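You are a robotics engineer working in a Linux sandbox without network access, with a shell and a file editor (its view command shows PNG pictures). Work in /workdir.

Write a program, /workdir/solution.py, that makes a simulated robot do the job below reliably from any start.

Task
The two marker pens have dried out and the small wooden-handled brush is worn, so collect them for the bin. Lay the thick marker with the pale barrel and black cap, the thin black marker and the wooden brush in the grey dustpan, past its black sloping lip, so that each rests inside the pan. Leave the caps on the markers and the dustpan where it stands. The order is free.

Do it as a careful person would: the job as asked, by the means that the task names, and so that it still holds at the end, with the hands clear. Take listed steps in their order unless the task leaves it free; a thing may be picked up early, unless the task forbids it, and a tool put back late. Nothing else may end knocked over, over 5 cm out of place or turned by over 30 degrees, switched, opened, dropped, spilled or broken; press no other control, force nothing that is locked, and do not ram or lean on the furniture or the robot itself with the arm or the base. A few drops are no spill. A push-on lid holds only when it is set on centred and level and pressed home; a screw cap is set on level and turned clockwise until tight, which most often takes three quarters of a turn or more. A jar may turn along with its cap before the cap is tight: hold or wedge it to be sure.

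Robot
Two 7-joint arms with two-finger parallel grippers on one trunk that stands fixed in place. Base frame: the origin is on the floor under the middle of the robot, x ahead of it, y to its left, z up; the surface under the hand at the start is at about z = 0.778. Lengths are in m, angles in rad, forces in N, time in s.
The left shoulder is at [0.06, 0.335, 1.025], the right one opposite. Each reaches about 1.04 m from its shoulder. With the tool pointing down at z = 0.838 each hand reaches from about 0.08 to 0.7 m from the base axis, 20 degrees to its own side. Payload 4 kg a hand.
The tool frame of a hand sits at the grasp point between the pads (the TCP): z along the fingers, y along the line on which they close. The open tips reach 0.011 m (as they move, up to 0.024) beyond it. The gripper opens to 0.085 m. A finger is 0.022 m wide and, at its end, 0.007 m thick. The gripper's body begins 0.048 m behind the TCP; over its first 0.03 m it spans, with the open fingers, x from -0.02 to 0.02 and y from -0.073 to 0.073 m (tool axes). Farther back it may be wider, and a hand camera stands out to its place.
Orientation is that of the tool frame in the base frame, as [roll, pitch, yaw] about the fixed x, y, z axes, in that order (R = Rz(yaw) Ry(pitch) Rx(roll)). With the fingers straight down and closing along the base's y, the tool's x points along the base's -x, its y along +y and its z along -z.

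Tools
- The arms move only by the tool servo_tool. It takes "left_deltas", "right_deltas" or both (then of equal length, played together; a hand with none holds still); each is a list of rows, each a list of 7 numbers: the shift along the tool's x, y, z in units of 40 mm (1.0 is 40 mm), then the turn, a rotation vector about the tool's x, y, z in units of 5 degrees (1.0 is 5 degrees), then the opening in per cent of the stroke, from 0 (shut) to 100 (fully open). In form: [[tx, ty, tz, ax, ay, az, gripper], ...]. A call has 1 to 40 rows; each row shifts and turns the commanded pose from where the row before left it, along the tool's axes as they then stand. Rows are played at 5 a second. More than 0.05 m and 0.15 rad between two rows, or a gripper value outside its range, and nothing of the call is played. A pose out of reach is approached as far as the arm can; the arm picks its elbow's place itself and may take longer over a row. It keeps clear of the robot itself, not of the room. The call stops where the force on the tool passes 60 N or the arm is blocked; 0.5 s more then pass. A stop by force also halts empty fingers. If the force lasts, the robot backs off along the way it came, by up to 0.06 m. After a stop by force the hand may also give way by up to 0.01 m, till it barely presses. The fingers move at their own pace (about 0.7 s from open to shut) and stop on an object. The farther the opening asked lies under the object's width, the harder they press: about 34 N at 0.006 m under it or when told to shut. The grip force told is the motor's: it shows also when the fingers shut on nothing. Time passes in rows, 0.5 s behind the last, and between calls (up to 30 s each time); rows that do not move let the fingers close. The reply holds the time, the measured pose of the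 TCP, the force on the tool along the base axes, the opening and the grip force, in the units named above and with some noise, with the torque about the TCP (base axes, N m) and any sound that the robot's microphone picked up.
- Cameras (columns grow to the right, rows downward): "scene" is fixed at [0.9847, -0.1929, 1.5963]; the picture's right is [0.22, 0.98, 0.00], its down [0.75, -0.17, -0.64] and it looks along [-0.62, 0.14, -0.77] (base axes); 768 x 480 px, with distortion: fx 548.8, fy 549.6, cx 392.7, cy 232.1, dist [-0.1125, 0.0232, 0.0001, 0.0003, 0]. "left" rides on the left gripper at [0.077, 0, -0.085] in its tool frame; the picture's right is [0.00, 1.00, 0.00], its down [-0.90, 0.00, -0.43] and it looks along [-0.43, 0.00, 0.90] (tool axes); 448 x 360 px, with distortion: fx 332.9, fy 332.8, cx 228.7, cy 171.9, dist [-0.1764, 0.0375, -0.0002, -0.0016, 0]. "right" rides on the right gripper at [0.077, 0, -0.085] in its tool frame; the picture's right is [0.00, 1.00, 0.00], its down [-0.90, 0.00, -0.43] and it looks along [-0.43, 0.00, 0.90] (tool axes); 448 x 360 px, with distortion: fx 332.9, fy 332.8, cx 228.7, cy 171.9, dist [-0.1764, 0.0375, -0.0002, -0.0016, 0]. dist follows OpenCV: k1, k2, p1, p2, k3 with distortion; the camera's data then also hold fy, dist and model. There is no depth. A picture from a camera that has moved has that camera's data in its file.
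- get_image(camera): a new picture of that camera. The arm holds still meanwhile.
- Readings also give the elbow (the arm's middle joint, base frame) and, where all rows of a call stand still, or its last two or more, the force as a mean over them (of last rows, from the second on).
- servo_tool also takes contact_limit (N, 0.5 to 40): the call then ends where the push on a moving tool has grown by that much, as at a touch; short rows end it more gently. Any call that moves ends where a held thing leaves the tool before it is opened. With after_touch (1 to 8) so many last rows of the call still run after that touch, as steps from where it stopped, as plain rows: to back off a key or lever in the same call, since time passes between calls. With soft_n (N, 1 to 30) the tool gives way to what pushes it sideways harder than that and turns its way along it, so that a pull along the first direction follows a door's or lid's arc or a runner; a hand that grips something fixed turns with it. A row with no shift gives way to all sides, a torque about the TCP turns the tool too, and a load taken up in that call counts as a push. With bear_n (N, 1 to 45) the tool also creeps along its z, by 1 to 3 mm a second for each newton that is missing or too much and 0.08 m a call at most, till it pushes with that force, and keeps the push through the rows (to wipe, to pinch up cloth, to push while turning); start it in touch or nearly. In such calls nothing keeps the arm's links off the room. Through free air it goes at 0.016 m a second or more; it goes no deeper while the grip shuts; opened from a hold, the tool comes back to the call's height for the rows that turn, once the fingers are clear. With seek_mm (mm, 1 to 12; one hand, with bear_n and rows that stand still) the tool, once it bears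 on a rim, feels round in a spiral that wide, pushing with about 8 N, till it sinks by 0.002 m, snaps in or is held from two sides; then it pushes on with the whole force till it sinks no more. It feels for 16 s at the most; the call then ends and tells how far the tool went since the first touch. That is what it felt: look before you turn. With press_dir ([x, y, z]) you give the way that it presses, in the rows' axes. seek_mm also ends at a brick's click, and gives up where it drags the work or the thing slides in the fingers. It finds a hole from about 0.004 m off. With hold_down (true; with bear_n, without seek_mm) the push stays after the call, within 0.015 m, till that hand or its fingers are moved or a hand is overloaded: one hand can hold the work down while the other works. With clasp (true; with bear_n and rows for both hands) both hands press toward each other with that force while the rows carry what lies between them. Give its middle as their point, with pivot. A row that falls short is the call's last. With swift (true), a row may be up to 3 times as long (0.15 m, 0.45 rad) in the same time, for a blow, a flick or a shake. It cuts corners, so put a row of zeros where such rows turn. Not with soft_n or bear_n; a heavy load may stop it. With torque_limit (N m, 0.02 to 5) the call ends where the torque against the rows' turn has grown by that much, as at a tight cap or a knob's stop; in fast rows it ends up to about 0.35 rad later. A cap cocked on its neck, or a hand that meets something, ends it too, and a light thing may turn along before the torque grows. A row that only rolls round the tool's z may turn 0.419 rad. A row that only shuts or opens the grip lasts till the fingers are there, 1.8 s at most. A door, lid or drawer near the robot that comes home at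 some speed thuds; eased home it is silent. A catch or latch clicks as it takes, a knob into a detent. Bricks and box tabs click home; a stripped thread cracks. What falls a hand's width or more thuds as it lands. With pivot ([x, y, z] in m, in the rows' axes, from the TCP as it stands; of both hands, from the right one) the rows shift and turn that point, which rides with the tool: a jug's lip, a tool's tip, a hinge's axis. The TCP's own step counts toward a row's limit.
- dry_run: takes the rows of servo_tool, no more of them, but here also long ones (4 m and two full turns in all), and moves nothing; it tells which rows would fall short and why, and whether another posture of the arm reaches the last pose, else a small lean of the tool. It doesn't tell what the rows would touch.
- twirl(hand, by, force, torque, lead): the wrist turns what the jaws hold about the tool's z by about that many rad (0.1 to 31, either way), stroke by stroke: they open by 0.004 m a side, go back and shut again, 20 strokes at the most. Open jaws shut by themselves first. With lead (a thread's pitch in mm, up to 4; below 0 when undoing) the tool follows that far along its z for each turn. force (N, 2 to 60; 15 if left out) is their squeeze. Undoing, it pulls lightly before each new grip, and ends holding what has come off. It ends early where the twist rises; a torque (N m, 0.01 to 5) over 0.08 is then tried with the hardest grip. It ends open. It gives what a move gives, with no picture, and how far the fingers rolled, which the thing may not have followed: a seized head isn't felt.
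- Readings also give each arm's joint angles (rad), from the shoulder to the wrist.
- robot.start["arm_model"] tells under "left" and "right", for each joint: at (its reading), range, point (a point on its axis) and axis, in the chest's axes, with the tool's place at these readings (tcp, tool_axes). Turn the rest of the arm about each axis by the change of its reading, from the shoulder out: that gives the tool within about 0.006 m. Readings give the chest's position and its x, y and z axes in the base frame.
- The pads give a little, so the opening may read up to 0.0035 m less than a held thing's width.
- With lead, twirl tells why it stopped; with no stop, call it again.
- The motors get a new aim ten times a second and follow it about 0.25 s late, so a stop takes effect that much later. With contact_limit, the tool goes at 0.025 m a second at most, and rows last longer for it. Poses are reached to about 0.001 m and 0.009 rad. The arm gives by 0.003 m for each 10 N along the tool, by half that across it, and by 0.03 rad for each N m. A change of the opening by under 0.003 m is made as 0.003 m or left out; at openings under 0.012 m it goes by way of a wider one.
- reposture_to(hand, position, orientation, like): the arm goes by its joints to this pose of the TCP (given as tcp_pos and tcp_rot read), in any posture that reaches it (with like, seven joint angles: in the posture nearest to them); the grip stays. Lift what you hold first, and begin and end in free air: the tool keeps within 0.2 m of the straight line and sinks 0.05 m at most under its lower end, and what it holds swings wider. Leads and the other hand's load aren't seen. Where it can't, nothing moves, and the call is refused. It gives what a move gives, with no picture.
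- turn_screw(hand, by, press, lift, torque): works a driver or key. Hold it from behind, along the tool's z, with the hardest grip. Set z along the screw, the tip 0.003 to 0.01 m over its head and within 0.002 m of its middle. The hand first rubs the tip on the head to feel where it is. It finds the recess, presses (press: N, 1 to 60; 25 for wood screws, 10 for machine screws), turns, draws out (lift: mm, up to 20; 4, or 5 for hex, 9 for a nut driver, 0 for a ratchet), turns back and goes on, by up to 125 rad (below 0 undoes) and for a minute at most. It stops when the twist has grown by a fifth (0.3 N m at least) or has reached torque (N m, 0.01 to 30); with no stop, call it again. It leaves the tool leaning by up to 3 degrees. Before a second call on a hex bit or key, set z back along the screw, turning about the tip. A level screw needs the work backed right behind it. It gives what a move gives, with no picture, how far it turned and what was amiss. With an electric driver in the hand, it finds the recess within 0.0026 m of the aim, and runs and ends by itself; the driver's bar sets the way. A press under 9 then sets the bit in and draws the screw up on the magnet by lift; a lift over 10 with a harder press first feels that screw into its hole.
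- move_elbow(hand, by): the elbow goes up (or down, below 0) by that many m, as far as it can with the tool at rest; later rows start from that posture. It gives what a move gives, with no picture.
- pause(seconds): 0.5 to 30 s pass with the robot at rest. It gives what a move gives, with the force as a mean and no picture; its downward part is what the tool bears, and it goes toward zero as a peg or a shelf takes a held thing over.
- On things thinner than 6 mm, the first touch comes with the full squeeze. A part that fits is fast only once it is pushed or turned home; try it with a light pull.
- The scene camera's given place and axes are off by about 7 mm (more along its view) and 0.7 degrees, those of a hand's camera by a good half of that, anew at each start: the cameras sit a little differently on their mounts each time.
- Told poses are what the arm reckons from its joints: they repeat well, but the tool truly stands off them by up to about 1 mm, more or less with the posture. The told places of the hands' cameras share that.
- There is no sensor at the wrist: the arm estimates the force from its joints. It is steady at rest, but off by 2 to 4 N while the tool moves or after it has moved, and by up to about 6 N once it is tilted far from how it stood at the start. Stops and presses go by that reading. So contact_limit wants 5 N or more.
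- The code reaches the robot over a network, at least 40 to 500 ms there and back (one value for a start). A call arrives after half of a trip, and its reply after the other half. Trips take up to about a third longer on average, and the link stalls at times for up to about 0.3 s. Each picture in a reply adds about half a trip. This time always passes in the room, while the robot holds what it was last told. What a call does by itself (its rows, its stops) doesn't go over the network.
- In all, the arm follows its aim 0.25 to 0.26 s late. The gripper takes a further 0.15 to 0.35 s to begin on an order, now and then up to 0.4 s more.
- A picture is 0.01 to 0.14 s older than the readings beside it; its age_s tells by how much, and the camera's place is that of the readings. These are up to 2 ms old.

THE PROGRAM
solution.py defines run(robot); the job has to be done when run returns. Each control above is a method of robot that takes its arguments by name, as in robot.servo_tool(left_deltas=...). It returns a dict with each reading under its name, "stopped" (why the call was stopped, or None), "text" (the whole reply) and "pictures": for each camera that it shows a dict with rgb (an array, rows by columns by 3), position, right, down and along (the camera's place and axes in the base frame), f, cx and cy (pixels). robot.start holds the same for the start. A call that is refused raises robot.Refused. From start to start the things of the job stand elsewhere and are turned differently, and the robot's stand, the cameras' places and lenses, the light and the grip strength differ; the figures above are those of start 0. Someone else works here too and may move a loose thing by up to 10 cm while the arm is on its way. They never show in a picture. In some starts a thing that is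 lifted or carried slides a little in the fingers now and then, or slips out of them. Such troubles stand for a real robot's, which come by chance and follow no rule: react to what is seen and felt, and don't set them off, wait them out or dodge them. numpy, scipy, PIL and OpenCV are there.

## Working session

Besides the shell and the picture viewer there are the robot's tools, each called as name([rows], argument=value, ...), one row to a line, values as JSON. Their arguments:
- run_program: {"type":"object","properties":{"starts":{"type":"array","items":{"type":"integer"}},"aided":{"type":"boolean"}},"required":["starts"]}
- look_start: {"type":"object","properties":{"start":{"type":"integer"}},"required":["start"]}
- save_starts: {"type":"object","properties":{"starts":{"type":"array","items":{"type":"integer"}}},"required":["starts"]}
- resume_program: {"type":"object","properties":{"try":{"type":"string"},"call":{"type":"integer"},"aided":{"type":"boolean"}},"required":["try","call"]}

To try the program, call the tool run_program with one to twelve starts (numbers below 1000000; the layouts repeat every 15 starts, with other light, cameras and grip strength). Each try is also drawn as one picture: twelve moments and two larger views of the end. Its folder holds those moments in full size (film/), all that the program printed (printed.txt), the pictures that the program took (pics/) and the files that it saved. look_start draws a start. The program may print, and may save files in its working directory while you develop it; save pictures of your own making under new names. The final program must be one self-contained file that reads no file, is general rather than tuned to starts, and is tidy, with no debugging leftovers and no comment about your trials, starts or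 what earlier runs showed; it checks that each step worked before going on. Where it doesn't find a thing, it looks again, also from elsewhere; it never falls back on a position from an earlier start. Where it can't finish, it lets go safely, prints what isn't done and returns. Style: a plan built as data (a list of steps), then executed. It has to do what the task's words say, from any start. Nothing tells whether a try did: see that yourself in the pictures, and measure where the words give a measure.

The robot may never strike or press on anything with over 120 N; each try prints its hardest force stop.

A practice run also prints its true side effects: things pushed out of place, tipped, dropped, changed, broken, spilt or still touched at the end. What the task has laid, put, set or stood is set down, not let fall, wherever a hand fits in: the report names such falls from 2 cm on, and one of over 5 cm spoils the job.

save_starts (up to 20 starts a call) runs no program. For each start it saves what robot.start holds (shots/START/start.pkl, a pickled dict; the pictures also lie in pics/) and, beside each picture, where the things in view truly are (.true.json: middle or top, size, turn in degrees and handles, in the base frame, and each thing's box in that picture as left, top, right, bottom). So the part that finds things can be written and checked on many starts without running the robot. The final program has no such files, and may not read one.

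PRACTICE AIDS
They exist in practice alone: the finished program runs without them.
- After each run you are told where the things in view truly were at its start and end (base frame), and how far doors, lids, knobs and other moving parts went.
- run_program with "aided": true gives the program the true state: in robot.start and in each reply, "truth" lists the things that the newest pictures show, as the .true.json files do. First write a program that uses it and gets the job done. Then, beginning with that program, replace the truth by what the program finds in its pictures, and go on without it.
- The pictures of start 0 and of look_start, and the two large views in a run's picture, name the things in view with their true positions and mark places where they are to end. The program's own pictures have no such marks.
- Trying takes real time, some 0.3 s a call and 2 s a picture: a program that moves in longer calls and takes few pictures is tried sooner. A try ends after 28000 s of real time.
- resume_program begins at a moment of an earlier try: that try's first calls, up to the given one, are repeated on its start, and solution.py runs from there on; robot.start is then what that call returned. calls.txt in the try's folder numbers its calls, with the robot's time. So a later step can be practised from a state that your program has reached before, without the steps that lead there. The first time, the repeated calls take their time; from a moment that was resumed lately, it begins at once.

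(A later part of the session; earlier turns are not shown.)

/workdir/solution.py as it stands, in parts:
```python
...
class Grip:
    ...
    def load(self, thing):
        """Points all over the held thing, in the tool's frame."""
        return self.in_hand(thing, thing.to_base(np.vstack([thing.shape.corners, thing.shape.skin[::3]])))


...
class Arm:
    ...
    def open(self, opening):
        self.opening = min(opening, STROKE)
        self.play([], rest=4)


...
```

run_program(starts=[210,211,212,213,214])

```text
start 210: the program ran to its end; ended at 219 s after 89 calls; force stops 0; side effects: none; picture: runs/026_start210/film.png
truly, at the start (base frame, m): thick marker middle [0.664, 0.07, 0.781], turned 2.0 degrees; dustpan top [0.437, -0.348, 0.779], turned 172.0 degrees; thin marker middle [0.67, 0.149, 0.779], turned -128.0 degrees; suede brush middle [0.399, 0.02, 0.788], turned -101.0 degrees; bottle cap middle [0.688, 0.19, 0.946], turned -95.0 degrees; flask cap middle [0.681, 0.286, 0.978], turned -95.0 degrees; mobile phone middle [0.517, 0.176, 0.779], turned -79.0 degrees; drinking bottle middle [0.688, 0.19, 0.86], turned -95.0 degrees; earbud case lid middle [0.615, 0.106, 0.792], turned to -0.0 degrees (shut 0.0, open 105.0); dustpan middle [0.474, -0.354, 0.806], turned 172.0 degrees; vacuum flask middle [0.681, 0.286, 0.871], turned -95.0 degrees; earbud case middle [0.615, 0.106, 0.78], turned -95.0 degrees; thin marker cap middle [0.631, 0.18, 0.781], turned -128.0 degrees; thick marker cap middle [0.662, 0.119, 0.783], turned 2.0 degrees; single boot upper from beside the row middle [0.714, -0.105, 0.827]
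truly, at the end (base frame, m): thick marker middle [0.455, -0.356, 0.785], turned -10.0 degrees; dustpan top [0.437, -0.348, 0.779], turned 172.0 degrees; thin marker middle [0.42, -0.351, 0.783], turned 172.0 degrees; suede brush middle [0.383, -0.34, 0.792], turned -98.0 degrees; dustpan middle [0.474, -0.354, 0.806], turned 172.0 degrees; thick marker cap middle [0.463, -0.307, 0.786], turned -10.0 degrees; thin marker cap middle [0.427, -0.301, 0.785], turned 172.0 degrees; top boot upper from the left pile of two middle [0.425, -0.642, 0.849]; bottom boot upper from the left pile of two middle [0.426, -0.643, 0.84]; tie cord middle [0.588, -0.545, 0.767]; innermost boot upper from the row middle [0.778, -0.431, 0.819]; second boot upper from the row middle [0.788, -0.433, 0.83]; third boot upper from the row middle [0.8, -0.434, 0.842]; fourth boot upper from the row middle [0.813, -0.436, 0.853]; outermost boot upper from the row middle [0.828, -0.438, 0.865]; single boot upper from beside the row middle [0.714, -0.105, 0.827]
truly, parts that move: earbud case lid turns from 0 (shut) to 105 (open) degrees: -0 at the start, -0 to -0 on the way, -0 at the end
The thick marker has been laid in the dustpan.
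The thin marker has been laid in the dustpan.
The brush has been laid in the dustpan.

start 211: the program ran to its end; ended at 301 s after 128 calls; force stops 0; side effects: none; picture: runs/026_start211/film.png
truly, at the start (base frame, m): thick marker middle [0.711, 0.055, 0.779], turned 1.0 degrees; dustpan top [0.439, -0.233, 0.777], turned 84.0 degrees; thin marker middle [0.719, 0.134, 0.777], turned -129.0 degrees; suede brush middle [0.473, 0.03, 0.786], turned 154.0 degrees; flask cap middle [0.732, 0.271, 0.976], turned -96.0 degrees; bottle cap middle [0.738, 0.175, 0.944], turned -96.0 degrees; mobile phone middle [0.566, 0.164, 0.777], turned -80.0 degrees; vacuum flask middle [0.732, 0.271, 0.869], turned -96.0 degrees; drinking bottle middle [0.738, 0.175, 0.858], turned -96.0 degrees; dustpan middle [0.435, -0.271, 0.804], turned 84.0 degrees; thin marker cap middle [0.68, 0.166, 0.779], turned -129.0 degrees; earbud case lid middle [0.663, 0.092, 0.79], turned to -0.0 degrees (shut 0.0, open 105.0); earbud case middle [0.663, 0.092, 0.778], turned -96.0 degrees; thick marker cap middle [0.71, 0.105, 0.781], turned 1.0 degrees; peanut middle [0.824, 0.208, 0.779], turned 43.0 degrees; single boot upper from beside the row middle [0.758, -0.121, 0.825]
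truly, at the end (base frame, m): thick marker middle [0.431, -0.251, 0.783], turned -98.0 degrees; dustpan top [0.439, -0.233, 0.777], turned 84.0 degrees; thin marker middle [0.43, -0.22, 0.781], turned 82.0 degrees; suede brush middle [0.447, -0.181, 0.79], turned 173.0 degrees; dustpan middle [0.435, -0.271, 0.804], turned 84.0 degrees; thick marker cap middle [0.48, -0.257, 0.784], turned -98.0 degrees; thin marker cap middle [0.38, -0.212, 0.781], turned 82.0 degrees; flask cap middle [0.732, 0.271, 0.976], turned -96.0 degrees; bottle cap middle [0.738, 0.175, 0.944], turned -96.0 degrees; single boot upper from beside the row middle [0.758, -0.121, 0.825]; vacuum flask middle [0.732, 0.271, 0.869], turned -96.0 degrees; mobile phone middle [0.566, 0.164, 0.777], turned -80.0 degrees; drinking bottle middle [0.738, 0.175, 0.858], turned -96.0 degrees
truly, parts that move: earbud case lid turns from 0 (shut) to 105 (open) degrees: -0 at the start, -0 to -0 on the way, -0 at the end
lift: stopped in row 7 (left hand): the held thing left the tool; the commanded pose is now the measured one
lift: stopped in row 7 (left hand): the held thing left the tool; the commanded pose is now the measured one
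The thick marker has been laid in the dustpan.
The thin marker has been laid in the dustpan.
The brush has been laid in the dustpan.

start 212: the program ran to its end; ended at 282 s after 109 calls; force stops 0; side effects: none; picture: runs/026_start212/film.png
truly, at the start (base frame, m): thick marker middle [0.654, 0.114, 0.796], turned 5.0 degrees; dustpan top [0.37, -0.137, 0.794], turned 104.0 degrees; thin marker middle [0.655, 0.193, 0.794], turned -125.0 degrees; suede brush middle [0.456, 0.108, 0.802], turned -2.0 degrees; flask cap middle [0.658, 0.331, 0.993], turned -92.0 degrees; bottle cap middle [0.671, 0.236, 0.96], turned -92.0 degrees; vacuum flask middle [0.658, 0.331, 0.885], turned -92.0 degrees; drinking bottle middle [0.671, 0.236, 0.874], turned -92.0 degrees; dustpan middle [0.379, -0.173, 0.82], turned 104.0 degrees; mobile phone middle [0.501, 0.212, 0.793], turned -76.0 degrees; thin marker cap middle [0.614, 0.223, 0.795], turned -125.0 degrees; earbud case lid middle [0.603, 0.148, 0.806], turned to -0.0 degrees (shut 0.0, open 105.0); earbud case middle [0.603, 0.147, 0.795], turned -92.0 degrees; single boot upper from beside the row middle [0.714, -0.058, 0.842]; thick marker cap middle [0.649, 0.164, 0.797], turned 5.0 degrees; peanut middle [0.753, 0.214, 0.795], turned -62.0 degrees
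truly, at the end (base frame, m): thick marker middle [0.367, -0.156, 0.8], turned -77.0 degrees; dustpan top [0.37, -0.137, 0.794], turned 104.0 degrees; thin marker middle [0.36, -0.126, 0.798], turned 105.0 degrees; suede brush middle [0.341, -0.09, 0.807], turned 14.0 degrees; dustpan middle [0.379, -0.173, 0.82], turned 104.0 degrees; thick marker cap middle [0.415, -0.144, 0.801], turned -77.0 degrees; thin marker cap middle [0.409, -0.113, 0.799], turned 105.0 degrees; flask cap middle [0.658, 0.331, 0.993], turned -92.0 degrees; bottle cap middle [0.671, 0.236, 0.96], turned -92.0 degrees; vacuum flask middle [0.658, 0.331, 0.885], turned -92.0 degrees; drinking bottle middle [0.671, 0.236, 0.874], turned -92.0 degrees; mobile phone middle [0.501, 0.212, 0.793], turned -76.0 degrees; earbud case lid middle [0.603, 0.148, 0.806], turned to -0.0 degrees (shut 0.0, open 105.0); single boot upper from beside the row middle [0.714, -0.058, 0.842]; earbud case middle [0.603, 0.147, 0.795], turned -92.0 degrees
truly, parts that move: earbud case lid turns from 0 (shut) to 105 (open) degrees: -0 at the start, -0 to -0 on the way, -0 at the end
carry: stopped in row 7 (left hand): the held thing left the tool; the commanded pose is now the measured one
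The thick marker has been laid in the dustpan.
The thin marker has been laid in the dustpan.
The brush has been laid in the dustpan.

start 213: the program ran to its end; ended at 170 s after 78 calls; force stops 0; side effects: none; picture: runs/026_start213/film.png
truly, at the start (base frame, m): thick marker middle [0.667, 0.093, 0.784], turned 6.0 degrees; dustpan top [0.422, -0.218, 0.781], turned 89.0 degrees; thin marker middle [0.668, 0.172, 0.782], turned -124.0 degrees; suede brush middle [0.403, 0.012, 0.79], turned 7.0 degrees; dustpan middle [0.421, -0.256, 0.808], turned 89.0 degrees; flask cap middle [0.669, 0.31, 0.981], turned -91.0 degrees; bottle cap middle [0.683, 0.215, 0.948], turned -91.0 degrees; mobile phone middle [0.513, 0.189, 0.781], turned -75.0 degrees; drinking bottle middle [0.683, 0.215, 0.862], turned -91.0 degrees; vacuum flask middle [0.669, 0.31, 0.873], turned -91.0 degrees; earbud case lid middle [0.616, 0.126, 0.794], turned to -0.0 degrees (shut 0.0, open 105.0); single boot upper from beside the row middle [0.729, -0.078, 0.83]; thin marker cap middle [0.626, 0.201, 0.783], turned -124.0 degrees; earbud case middle [0.616, 0.126, 0.783], turned -91.0 degrees; thick marker cap middle [0.662, 0.142, 0.785], turned 6.0 degrees
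truly, at the end (base frame, m): thick marker middle [0.426, -0.236, 0.787], turned 88.0 degrees; dustpan top [0.422, -0.218, 0.781], turned 89.0 degrees; thin marker middle [0.416, -0.205, 0.786], turned 89.0 degrees; suede brush middle [0.422, -0.165, 0.794], turned -2.0 degrees; dustpan middle [0.421, -0.256, 0.808], turned 89.0 degrees; thick marker cap middle [0.376, -0.234, 0.789], turned 88.0 degrees; thin marker cap middle [0.467, -0.207, 0.787], turned 89.0 degrees; flask cap middle [0.669, 0.31, 0.981], turned -91.0 degrees; bottle cap middle [0.683, 0.215, 0.948], turned -91.0 degrees; vacuum flask middle [0.669, 0.31, 0.873], turned -91.0 degrees; drinking bottle middle [0.683, 0.215, 0.862], turned -91.0 degrees; mobile phone middle [0.513, 0.189, 0.781], turned -75.0 degrees; single boot upper from beside the row middle [0.729, -0.078, 0.83]; earbud case lid middle [0.616, 0.126, 0.794], turned to -0.0 degrees (shut 0.0, open 105.0); earbud case middle [0.616, 0.126, 0.783], turned -91.0 degrees
truly, parts that move: earbud case lid turns from 0 (shut) to 105 (open) degrees: -0 at the start, -0 to -0 on the way, -0 at the end
The thick marker has been laid in the dustpan.
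The thin marker has been laid in the dustpan.
The brush has been laid in the dustpan.

start 214: the program ran to its end; ended at 450 s after 150 calls; force stops 0; side effects: none; picture: runs/026_start214/film.png
truly, at the start (base frame, m): thick marker middle [0.635, 0.137, 0.794], turned 10.0 degrees; dustpan top [0.413, -0.273, 0.791], turned -83.0 degrees; thin marker middle [0.63, 0.215, 0.792], turned -120.0 degrees; suede brush middle [0.382, 0.036, 0.8], turned -107.0 degrees; bottle cap middle [0.643, 0.259, 0.958], turned -87.0 degrees; flask cap middle [0.622, 0.353, 0.991], turned -87.0 degrees; drinking bottle middle [0.643, 0.259, 0.872], turned -87.0 degrees; earbud case lid middle [0.582, 0.166, 0.804], turned to -0.0 degrees (shut 0.0, open 105.0); mobile phone middle [0.474, 0.222, 0.791], turned -71.0 degrees; vacuum flask middle [0.622, 0.353, 0.883], turned -87.0 degrees; earbud case middle [0.582, 0.165, 0.793], turned -87.0 degrees; thin marker cap middle [0.587, 0.241, 0.793], turned -120.0 degrees; thick marker cap middle [0.626, 0.185, 0.795], turned 10.0 degrees; dustpan middle [0.409, -0.235, 0.818], turned -83.0 degrees; peanut middle [0.725, 0.244, 0.793], turned -57.0 degrees; peanut middle [0.731, 0.275, 0.793], turned -17.0 degrees
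truly, at the end (base frame, m): thick marker middle [0.405, -0.26, 0.797], turned 102.0 degrees; dustpan top [0.413, -0.273, 0.791], turned -83.0 degrees; thin marker middle [0.411, -0.29, 0.795], turned 98.0 degrees; suede brush middle [0.42, -0.329, 0.804], turned -173.0 degrees; dustpan middle [0.409, -0.236, 0.818], turned -83.0 degrees; thick marker cap middle [0.454, -0.25, 0.799], turned 102.0 degrees; thin marker cap middle [0.461, -0.283, 0.797], turned 98.0 degrees; top boot upper from the left pile of two middle [0.496, -0.602, 0.861]; bottom boot upper from the left pile of two middle [0.497, -0.602, 0.853]; tie cord middle [0.644, -0.482, 0.78]; flask cap middle [0.622, 0.353, 0.991], turned -87.0 degrees; single boot upper from beside the row middle [0.709, -0.03, 0.84]
truly, parts that move: earbud case lid turns from 0 (shut) to 105 (open) degrees: -0 at the start, -0 to -0 on the way, -0 at the end
carry: stopped in row 8 (right hand): the held thing left the tool; the commanded pose is now the measured one
The thick marker has been laid in the dustpan.
The thin marker has been laid in the dustpan.
The brush has been laid in the dustpan.
```

```bash
cd /workdir && python3 - <<'E'
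import glob, cv2, numpy as np, os
tiles=[]
for d in sorted(glob.glob('runs/025_*')+glob.glob('runs/026_*')):
    ps=sorted(p for p in glob.glob(d+'/pics/*.png') if 'scene' not in p)
    im=cv2.imread(ps[-1])
    im=cv2.resize(im,(400,321))
    cv2.putText(im,d[-3:]+' '+os.path.basename(ps[-1]),(4,18),0,0.55,(0,255,255),2)
    tiles.append(im)
rows=[np.hstack(tiles[i:i+5]) for i in range(0,15,5)]
cv2.imwrite('/tmp/ends_200_214.png',np.vstack(rows))
E
```

```text
(no output)
```

View /tmp/ends_200_214.png

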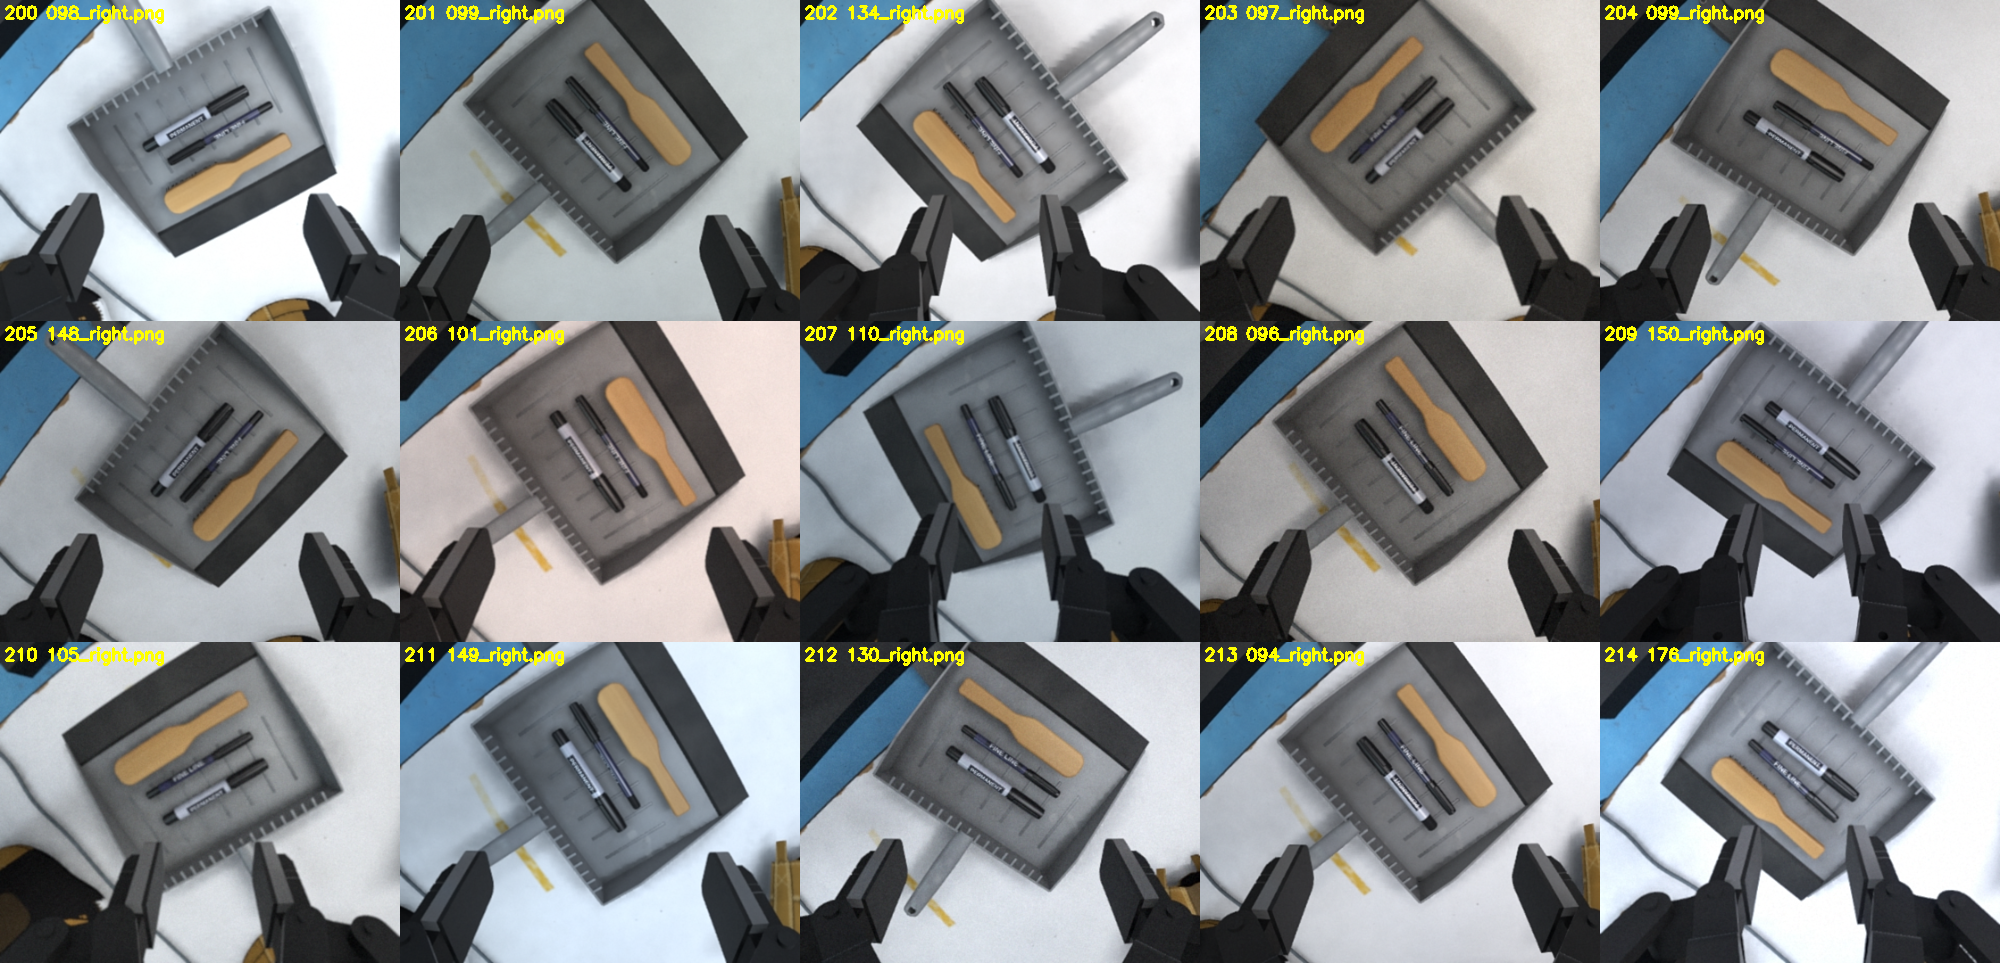

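```bash
cd /workdir && head -c 1200 runs/026_start212/calls.txt; echo; for d in runs/025_start205 runs/026_start211 runs/026_start212 runs/026_start214; do echo "== $d"; grep -n -i -B1 -A1 "left the tool" $d/calls.txt | cut -c1-400; done; ls; sed -n 1425,1475p solution.py
```

```text
1 2.1 s servo_tool
2 3.4 s servo_tool
3 3.8 s get_image
4 6.6 s servo_tool
5 6.9 s get_image
6 7.6 s get_image
7 11.0 s servo_tool
8 11.3 s get_image
9 15.5 s servo_tool
10 15.9 s get_image
11 38.4 s servo_tool
12 40.7 s servo_tool
13 44.6 s servo_tool
14 45.0 s get_image
15 45.6 s get_image
16 47.4 s servo_tool
17 47.9 s get_image
18 49.4 s servo_tool
19 54.4 s servo_tool
20 55.6 s servo_tool
21 57.9 s servo_tool
22 60.1 s servo_tool
23 63.8 s servo_tool
24 64.2 s get_image
25 66.6 s servo_tool
26 74.3 s servo_tool
27 75.7 s servo_tool
28 78.1 s servo_tool
29 78.5 s get_image
30 84.4 s servo_tool
31 84.8 s get_image
32 85.4 s get_image
33 89.0 s servo_tool
34 89.4 s get_image
35 93.6 s servo_tool
36 94.0 s get_image
37 116.5 s servo_tool
38 119.2 s servo_tool
39 123.0 s servo_tool
40 123.4 s get_image
41 127.3 s servo_tool
42 127.7 s get_image
43 128.4 s get_image
44 130.3 s servo_tool
45 130.7 s get_image
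46 132.3 s servo_tool
47 137.4 s servo_tool
48 138.6 s servo_tool
49 140.7 s servo_tool
50 143.0 s servo_tool
51 145.1 s servo_tool
52 145.5 s get_image
53 146.2 s get_image
54 152.4 s servo_tool
55 154.5 s servo_tool
56 156.9 s servo_tool
57 157.3 s get_image
58 160.1 s servo_t
== runs/025_start205
== runs/026_start211
== runs/026_start212
== runs/026_start214
build.sh
cal.py
cal9.pkl
cr.py
cs.py
dbg.py
dev.py
ed.py
ev.sh
exp.py
exp4.py
exp_head.py
feat.pkl
lk.py
m1.py
mont.py
mp.py
pics
replay.py
runs
shots
sm.sh
sol_dev.py
sol_old.py
solution.py
sq.sh
src
src_bak1
src_bak2
src_bak3
start0
sv.py
t1.py
t10.py
t11.py
t12.py
t13.py
t14.py
t15.py
t16.py
t17.py
t18.py
t19.py
t2.py
t20.py
t21.py
t22.py
t23.py
t2b.py
t3.py
t4.py
t5.py
t6.py
t7.py
t8.py
t9.py
v
        self.laid.discard(shape)
        self.out_of_reach.discard(shape)

    def lift(self, shape):
        self.arm.rise(CARRY, step=0.006)
        self.check_hold(shape)

    def check_hold(self, shape):
        if not self.arm.holding:
            raise Trouble(f"the {shape.name} has slipped out")

    def carry(self, shape):
        """Bring the thing over a free place, choosing again if something is moved meanwhile."""
        move, world = self.move, self.world
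        for _ in range(5):
            places = move.places(move.thing, world)
            _, self.place = best_place(move.hand, move.grip, move.thing, places, Room(world, shape))
            if self.place is None:
                raise Trouble(f"no free place for the {shape.name} is in reach")
            arrived = self.go_watching(move.over(self.place))
            self.check_hold(shape)
            if arrived:
                return
        raise Trouble("things round the place keep moving")

    def set_down(self, shape):
        """Lower the thing until it bears, and let go."""
        pose = wound(self.arm.hand, self.move.grip.pose_for(self.place))
        touched = self.arm.feel_down(raised(pose, -0.01))
        self.check_hold(shape)
        if not touched or self.arm.pose[2] - pose[2] > CARRY - 0.004:
            raise Trouble(f"the {shape.name} did not come to rest where it should")
        self.let_go()
        self.world.put(self.place)
        self.laid.add(shape)

    def let_go(self):
        self.arm.open(max(self.arm.gap, self.move.grip.width) + RELEASE)
        self.arm.rise(0.065)

    def confirm(self, shape):
        """See that the thing has stayed where it was laid."""
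        self.look(self.arm.hand)
        self.in_sight(shape)
        if self.move.places is places_in_pan and not self.world.in_pan(shape):
            raise Trouble(f"the {shape.name} does not lie inside the pan")

    def inspect(self):
        """Take the hand away, and see from above that the pan and what was laid in it are in place."""
        self.arm.follow(self.way_to(HOME[self.arm.hand]))
        self.look("scene")
```

View /workdir/runs/026_start212/film.png

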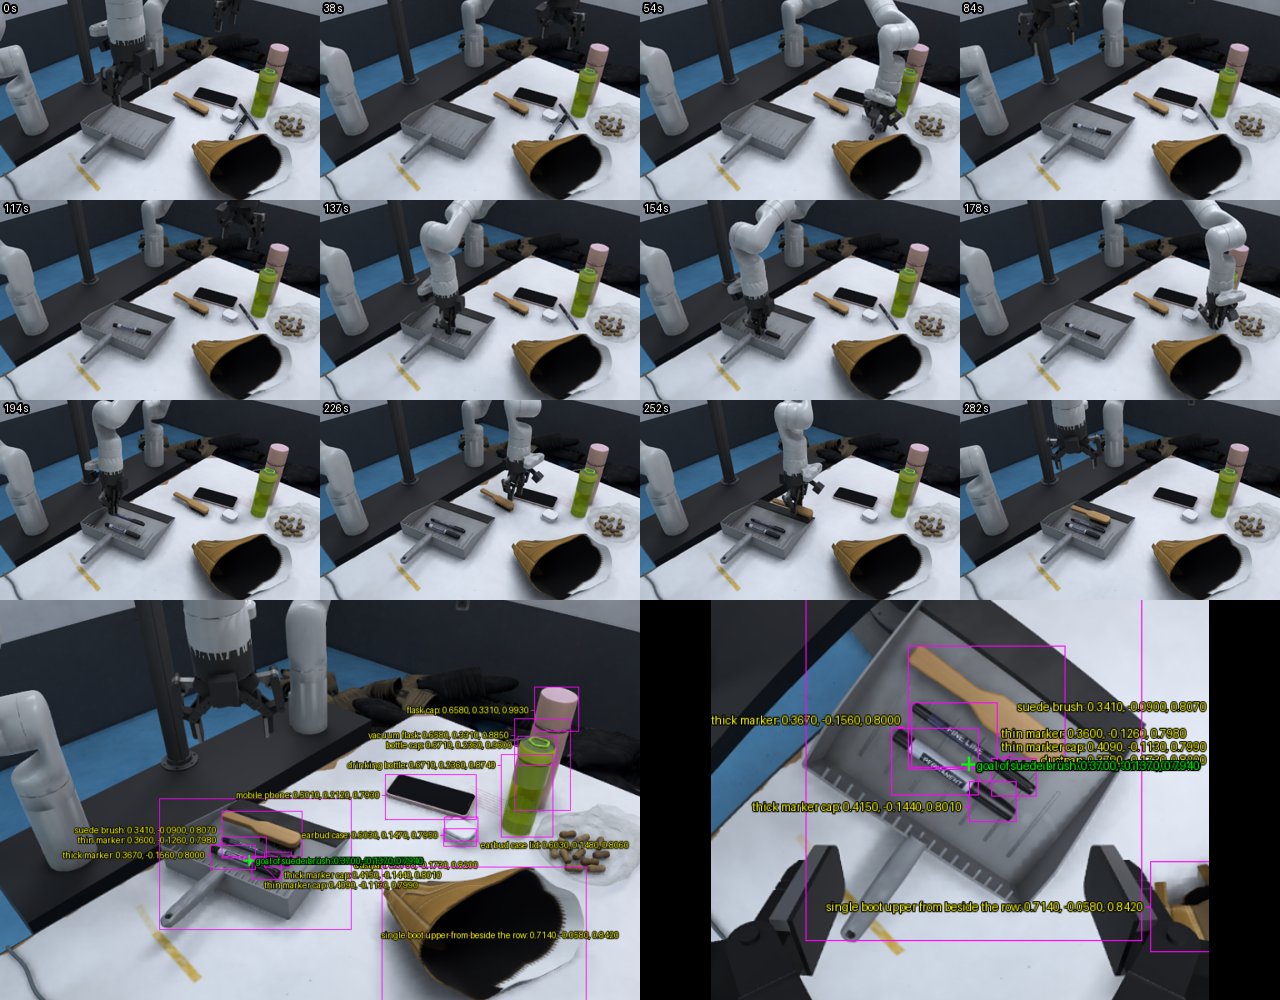

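View /workdir/runs/026_start214/film.png

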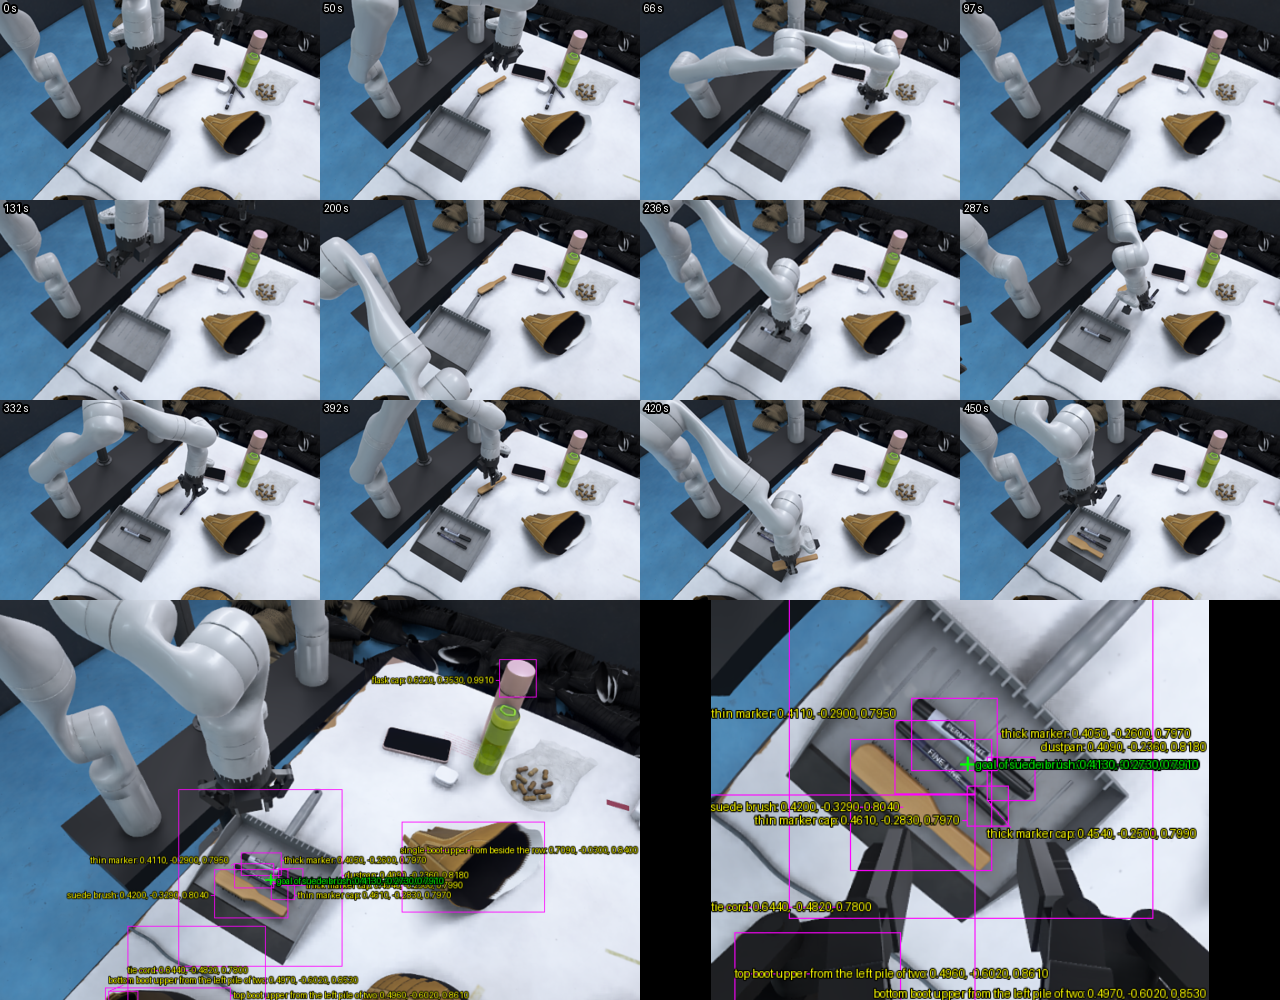

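```bash
cd /workdir && grep -n "^CARRY" solution.py; sed -n 1215,1250p solution.py; python3 - <<'E'
import glob, json, numpy as np, os
for d,lo,hi in (('runs/026_start212',14,36),('runs/026_start214',12,42)):
    print(d)
    for p in sorted(glob.glob(d+'/pics/*.json')):
        n=int(os.path.basename(p)[:3])
        if 'scene' in p or 'true' in p or not lo<=n<=hi+8: continue
        j=json.load(open(p))
        r,dn,a=[np.array(j[k]) for k in('right','down','along')]
        x=-0.90*dn-0.43*a; z=-0.43*dn+0.90*a
        print(' ',os.path.basename(p),np.round(np.array(j['position'])-0.077*x+0.085*z,3))
E
sed -n 15,40p runs/026_start214/calls.txt | tr '\n' ';'
```

```text
            if stopped:
                raise Trouble(stopped)
            self.keep_elbow_up()
            apart = [steps_between(self.pose, pose, 0.003, 0.03) for pose in way]
            if apart[-1] <= 1:
                return
            way = way[np.argmin(apart):]
        raise Trouble(f"the {self.hand} arm fell short")

    def note(self, reply):
        self.readings.update(reply)
        if reply["stopped"]:
            raise Trouble(reply["stopped"])

    def keep_elbow_up(self):
        """An elbow that has swung down would meet the trunk or the things on the table."""
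        sunk = (SHOULDER[self.hand] + high_elbow(wrist(self.hand, self.pose)) - self.readings[self.hand + "_elbow"])[2]
        if sunk > 0.07:
            self.note(self.robot.move_elbow(hand=self.hand, by=float(sunk)))

    def straighten(self):
        """Bring the arm into its usual posture, elbow up, if it is far from it; the tool keeps its pose."""
        usual = [0.0, 0.35, -0.5, 1.4, 0.15, 1.5, float(wrap(twist(self.hand, self.pose)))]
        joints = self.readings[self.hand + "_joint angles"]
        if joints[1] < 0 or abs(np.subtract(joints, usual)).max() > 1.4:
            self.note(self.robot.reposture_to(hand=self.hand, position=self.readings[self.hand + "_tcp_pos"],
                                              orientation=self.readings[self.hand + "_tcp_rot"], like=usual))

    def rise(self, height, step=0.01):
        self.follow([raised(self.pose, height)], step)

    def feel_down(self, pose):
        """Creep toward this pose; returns whether something stopped the tool."""
        return bool(self.play([pose], step=0.0015, rest=0, contact_limit=6))

    def open(self, opening):
runs/026_start212
  019_left.json [0.654 0.112 0.863]
  021_left.json [0.655 0.113 0.839]
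  036_left.json [0.47 0.3  1.16]
  039_right.json [ 0.401 -0.221  1.139]
  042_left.json [0.438 0.12  1.12 ]
runs/026_start214
  012_left.json [0.59 0.13 1.09]
  022_right.json [0.637 0.122 0.857]
  024_right.json [0.638 0.119 0.831]
  042_left.json [0.468 0.299 1.16 ]
  046_right.json [ 0.401 -0.221  1.139]
  050_left.json [0.439 0.121 1.121]
15 54.8 s servo_tool;16 55.3 s get_image;17 56.1 s get_image;18 58.3 s servo_tool;19 58.8 s get_image;20 60.6 s servo_tool;21 65.0 s servo_tool;22 66.4 s servo_tool;23 68.8 s servo_tool;24 71.2 s servo_tool;25 75.2 s servo_tool;26 75.8 s get_image;27 81.1 s servo_tool;28 81.7 s get_image;29 84.9 s servo_tool;30 91.8 s servo_tool;31 96.7 s servo_tool;32 97.2 s get_image;33 99.0 s servo_tool;34 101.9 s servo_tool;35 102.3 s get_image;36 103.2 s get_image;37 106.8 s servo_tool;38 107.4 s get_image;39 111.8 s servo_tool;40 112.5 s get_image;
```

```bash
cd /workdir && grep -n "CARRY *=\|CARRY,.*=" solution.py | head -3; cp solution.py /tmp/solution_final.py && cat > solution.py <<'E'
def run(robot):
    s = robot.start
    print(s["stopped"], s["left_tcp_pos"], s["right_tcp_pos"])
    print([l for l in s["text"].splitlines() if "sound" in l.lower() or "thud" in l.lower()])
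E
```

```text
807:HOVER, CARRY, CRUISE = 0.05, 0.032, 0.13  # heights: before a grip, with a load, and with an empty hand
1429:        self.arm.rise(CARRY, step=0.006)
```

resume_program(try="026_start212", call=27)

```text
start 212: the program ran to its end; ended at 76 s after 0 calls; force stops 0; side effects: none; picture: runs/027_start212/film.png
truly, at the start (base frame, m): thick marker middle [0.654, 0.114, 0.796], turned 5.0 degrees; dustpan top [0.37, -0.137, 0.794], turned 104.0 degrees; thin marker middle [0.655, 0.193, 0.794], turned -125.0 degrees; suede brush middle [0.456, 0.108, 0.802], turned -2.0 degrees; flask cap middle [0.658, 0.331, 0.993], turned -92.0 degrees; bottle cap middle [0.671, 0.236, 0.96], turned -92.0 degrees; vacuum flask middle [0.658, 0.331, 0.885], turned -92.0 degrees; drinking bottle middle [0.671, 0.236, 0.874], turned -92.0 degrees; dustpan middle [0.379, -0.173, 0.82], turned 104.0 degrees; mobile phone middle [0.501, 0.212, 0.793], turned -76.0 degrees; thin marker cap middle [0.614, 0.223, 0.795], turned -125.0 degrees; earbud case lid middle [0.603, 0.148, 0.806], turned to -0.0 degrees (shut 0.0, open 105.0); earbud case middle [0.603, 0.147, 0.795], turned -92.0 degrees; single boot upper from beside the row middle [0.714, -0.058, 0.842]; thick marker cap middle [0.649, 0.164, 0.797], turned 5.0 degrees; peanut middle [0.753, 0.214, 0.795], turned -62.0 degrees
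truly, at the end (base frame, m): thick marker middle [0.385, -0.131, 0.8], turned -68.0 degrees; dustpan top [0.37, -0.137, 0.794], turned 104.0 degrees; thin marker middle [0.655, 0.193, 0.794], turned -125.0 degrees; suede brush middle [0.456, 0.108, 0.802], turned -2.0 degrees; flask cap middle [0.658, 0.331, 0.993], turned -92.0 degrees; bottle cap middle [0.671, 0.236, 0.96], turned -92.0 degrees; top boot upper from the left pile of two middle [0.455, -0.61, 0.864]; bottom boot upper from the left pile of two middle [0.456, -0.61, 0.855]; vacuum flask middle [0.658, 0.331, 0.885], turned -92.0 degrees; drinking bottle middle [0.671, 0.236, 0.874], turned -92.0 degrees; top boot upper from the right pile of two middle [0.478, -0.807, 0.864]; leather offcut middle [0.382, -0.72, 0.789], turned -102.0 degrees; mobile phone middle [0.501, 0.212, 0.793], turned -76.0 degrees; leather offcut middle [0.329, -0.737, 0.789], turned -102.0 degrees; bottom boot upper from the right pile of two middle [0.479, -0.808, 0.855]; thin marker cap middle [0.614, 0.223, 0.795], turned -125.0 degrees
truly, parts that move: earbud case lid turns from 0 (shut) to 105 (open) degrees: -0 at the start, -0 to -0 on the way, -0 at the end
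None [0.4703, 0.3002, 1.1593] [0.3589, -0.6191, 1.1496]
[]
```

resume_program(try="026_start214", call=29)

```text
start 214: the program ran to its end; ended at 85 s after 0 calls; force stops 0; side effects: none; picture: runs/028_start214/film.png
truly, at the start (base frame, m): thick marker middle [0.635, 0.137, 0.794], turned 10.0 degrees; dustpan top [0.413, -0.273, 0.791], turned -83.0 degrees; thin marker middle [0.63, 0.215, 0.792], turned -120.0 degrees; suede brush middle [0.382, 0.036, 0.8], turned -107.0 degrees; bottle cap middle [0.643, 0.259, 0.958], turned -87.0 degrees; flask cap middle [0.622, 0.353, 0.991], turned -87.0 degrees; drinking bottle middle [0.643, 0.259, 0.872], turned -87.0 degrees; earbud case lid middle [0.582, 0.166, 0.804], turned to -0.0 degrees (shut 0.0, open 105.0); mobile phone middle [0.474, 0.222, 0.791], turned -71.0 degrees; vacuum flask middle [0.622, 0.353, 0.883], turned -87.0 degrees; earbud case middle [0.582, 0.165, 0.793], turned -87.0 degrees; thin marker cap middle [0.587, 0.241, 0.793], turned -120.0 degrees; thick marker cap middle [0.626, 0.185, 0.795], turned 10.0 degrees; dustpan middle [0.409, -0.235, 0.818], turned -83.0 degrees; peanut middle [0.725, 0.244, 0.793], turned -57.0 degrees; peanut middle [0.731, 0.275, 0.793], turned -17.0 degrees
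truly, at the end (base frame, m): thick marker middle [0.548, -0.466, 0.794], turned 87.0 degrees; dustpan top [0.413, -0.273, 0.791], turned -83.0 degrees; thin marker middle [0.63, 0.215, 0.792], turned -120.0 degrees; suede brush middle [0.382, 0.036, 0.8], turned -107.0 degrees; dustpan middle [0.409, -0.235, 0.818], turned -83.0 degrees; thick marker cap middle [0.597, -0.469, 0.795], turned 87.0 degrees; tie cord middle [0.644, -0.483, 0.78]; top boot upper from the left pile of two middle [0.496, -0.602, 0.861]; bottom boot upper from the left pile of two middle [0.497, -0.602, 0.853]; innermost boot upper from the row middle [0.817, -0.344, 0.831]; second boot upper from the row middle [0.827, -0.344, 0.842]; third boot upper from the row middle [0.839, -0.344, 0.854]; fourth boot upper from the row middle [0.852, -0.344, 0.866]; single boot upper from beside the row middle [0.709, -0.03, 0.84]; outermost boot upper from the row middle [0.867, -0.344, 0.877]; flask cap middle [0.622, 0.353, 0.991], turned -87.0 degrees
truly, parts that move: earbud case lid turns from 0 (shut) to 105 (open) degrees: -0 at the start, -0 to -0 on the way, -0 at the end
stopped in row 8 (right hand): the held thing left the tool; the commanded pose is now the measured one [0.3594, 0.6194, 1.1478] [0.4714, -0.3246, 0.8528]
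[]
```

resume_program(try="026_start212", call=25)

```text
start 212: the program ran to its end; ended at 67 s after 0 calls; force stops 0; side effects: none; picture: runs/029_start212/film.png
truly, at the start (base frame, m): thick marker middle [0.654, 0.114, 0.796], turned 5.0 degrees; dustpan top [0.37, -0.137, 0.794], turned 104.0 degrees; thin marker middle [0.655, 0.193, 0.794], turned -125.0 degrees; suede brush middle [0.456, 0.108, 0.802], turned -2.0 degrees; flask cap middle [0.658, 0.331, 0.993], turned -92.0 degrees; bottle cap middle [0.671, 0.236, 0.96], turned -92.0 degrees; vacuum flask middle [0.658, 0.331, 0.885], turned -92.0 degrees; drinking bottle middle [0.671, 0.236, 0.874], turned -92.0 degrees; dustpan middle [0.379, -0.173, 0.82], turned 104.0 degrees; mobile phone middle [0.501, 0.212, 0.793], turned -76.0 degrees; thin marker cap middle [0.614, 0.223, 0.795], turned -125.0 degrees; earbud case lid middle [0.603, 0.148, 0.806], turned to -0.0 degrees (shut 0.0, open 105.0); earbud case middle [0.603, 0.147, 0.795], turned -92.0 degrees; single boot upper from beside the row middle [0.714, -0.058, 0.842]; thick marker cap middle [0.649, 0.164, 0.797], turned 5.0 degrees; peanut middle [0.753, 0.214, 0.795], turned -62.0 degrees
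truly, at the end (base frame, m): thick marker middle [0.385, -0.131, 0.8], turned -68.0 degrees; dustpan top [0.37, -0.137, 0.794], turned 104.0 degrees; thin marker middle [0.655, 0.193, 0.794], turned -125.0 degrees; suede brush middle [0.456, 0.108, 0.802], turned -2.0 degrees; dustpan middle [0.379, -0.173, 0.82], turned 104.0 degrees; thick marker cap middle [0.431, -0.111, 0.801], turned -68.0 degrees; top boot upper from the left pile of two middle [0.455, -0.61, 0.864]; bottom boot upper from the left pile of two middle [0.456, -0.61, 0.855]; single boot upper from beside the row middle [0.714, -0.058, 0.842]; earbud case lid middle [0.603, 0.148, 0.806], turned to -0.0 degrees (shut 0.0, open 105.0); earbud case middle [0.603, 0.147, 0.795], turned -92.0 degrees; mobile phone middle [0.501, 0.212, 0.793], turned -76.0 degrees; top boot upper from the right pile of two middle [0.478, -0.807, 0.864]; leather offcut middle [0.382, -0.72, 0.789], turned -102.0 degrees; leather offcut middle [0.329, -0.737, 0.789], turned -102.0 degrees; bottom boot upper from the right pile of two middle [0.479, -0.808, 0.855]
truly, parts that move: earbud case lid turns from 0 (shut) to 105 (open) degrees: -0 at the start, -0 to -0 on the way, -0 at the end
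stopped in row 7 (left hand): the held thing left the tool; the commanded pose is now the measured one [0.3878, -0.1387, 0.8576] [0.3589, -0.6191, 1.1496]
[]
```

```bash
cd /workdir && cp /tmp/solution_final.py solution.py && md5sum solution.py && cmp solution.py runs/026_start214/solution.py && cmp solution.py runs/025_start200/solution.py && python3 -c "import solution; print(callable(solution.run))" && wc -l solution.py && tail -45 solution.py
```

```text
18240305625d9b9de81553c0b3b2f2cc  solution.py
True
1536 solution.py
def make_plan(shapes):
    """The steps that bring these things into the pan, each as a method of Job and the thing it is about.

    A thing's steps come twice: the second round is for the other hand, where the first has only passed it on.
    """
    return ([(step, ()) for step in BEGIN]
            + [(step, (shape,)) for shape in shapes for step in 2 * FOR_EACH_THING]
            + [(step, ()) for step in FINISH])


def execute(job, plan):
    """Make the steps that are still needed; returns the one that failed, if any did."""
    settled = set()
    for step, about in plan:
        if step is FOR_EACH_THING[0]:
            settled = job.done
        if settled.intersection(about):
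            continue
        try:
            step(job, *about)
        except (Trouble, job.robot.Refused) as trouble:
            print(f"{step.__name__}: {trouble}")
            return step, about
    return None


def run(robot):
    job, failures = Job(robot), Counter()
    for _ in range(TRIES * len(WANTED)):
        shapes = [shape for shape in WANTED if failures[shape,] < TRIES]
        shapes.sort(key=lambda shape: failures[shape,] // 3 + (shape not in job.world.things))
        failed = execute(job, make_plan(shapes))
        about = failed[1] if failed else ()
        failures[about] += 1 if all(shape in job.world.things for shape in about) else 3
        if failures[()] == TRIES or not failed and job.done.issuperset(shapes):
            break
    if failed:
        execute(job, [(Job.free_hand, ())])
    for shape in WANTED:
        if not job.world.in_pan(shape):
            print(f"Not done: the {shape.name} is not in the dustpan.")
        elif shape not in job.laid:
            print(f"The {shape.name} lies in the dustpan where it fell or rolled; it could not be laid anew.")
        else:
            print(f"The {shape.name} has been laid in the dustpan.")
```

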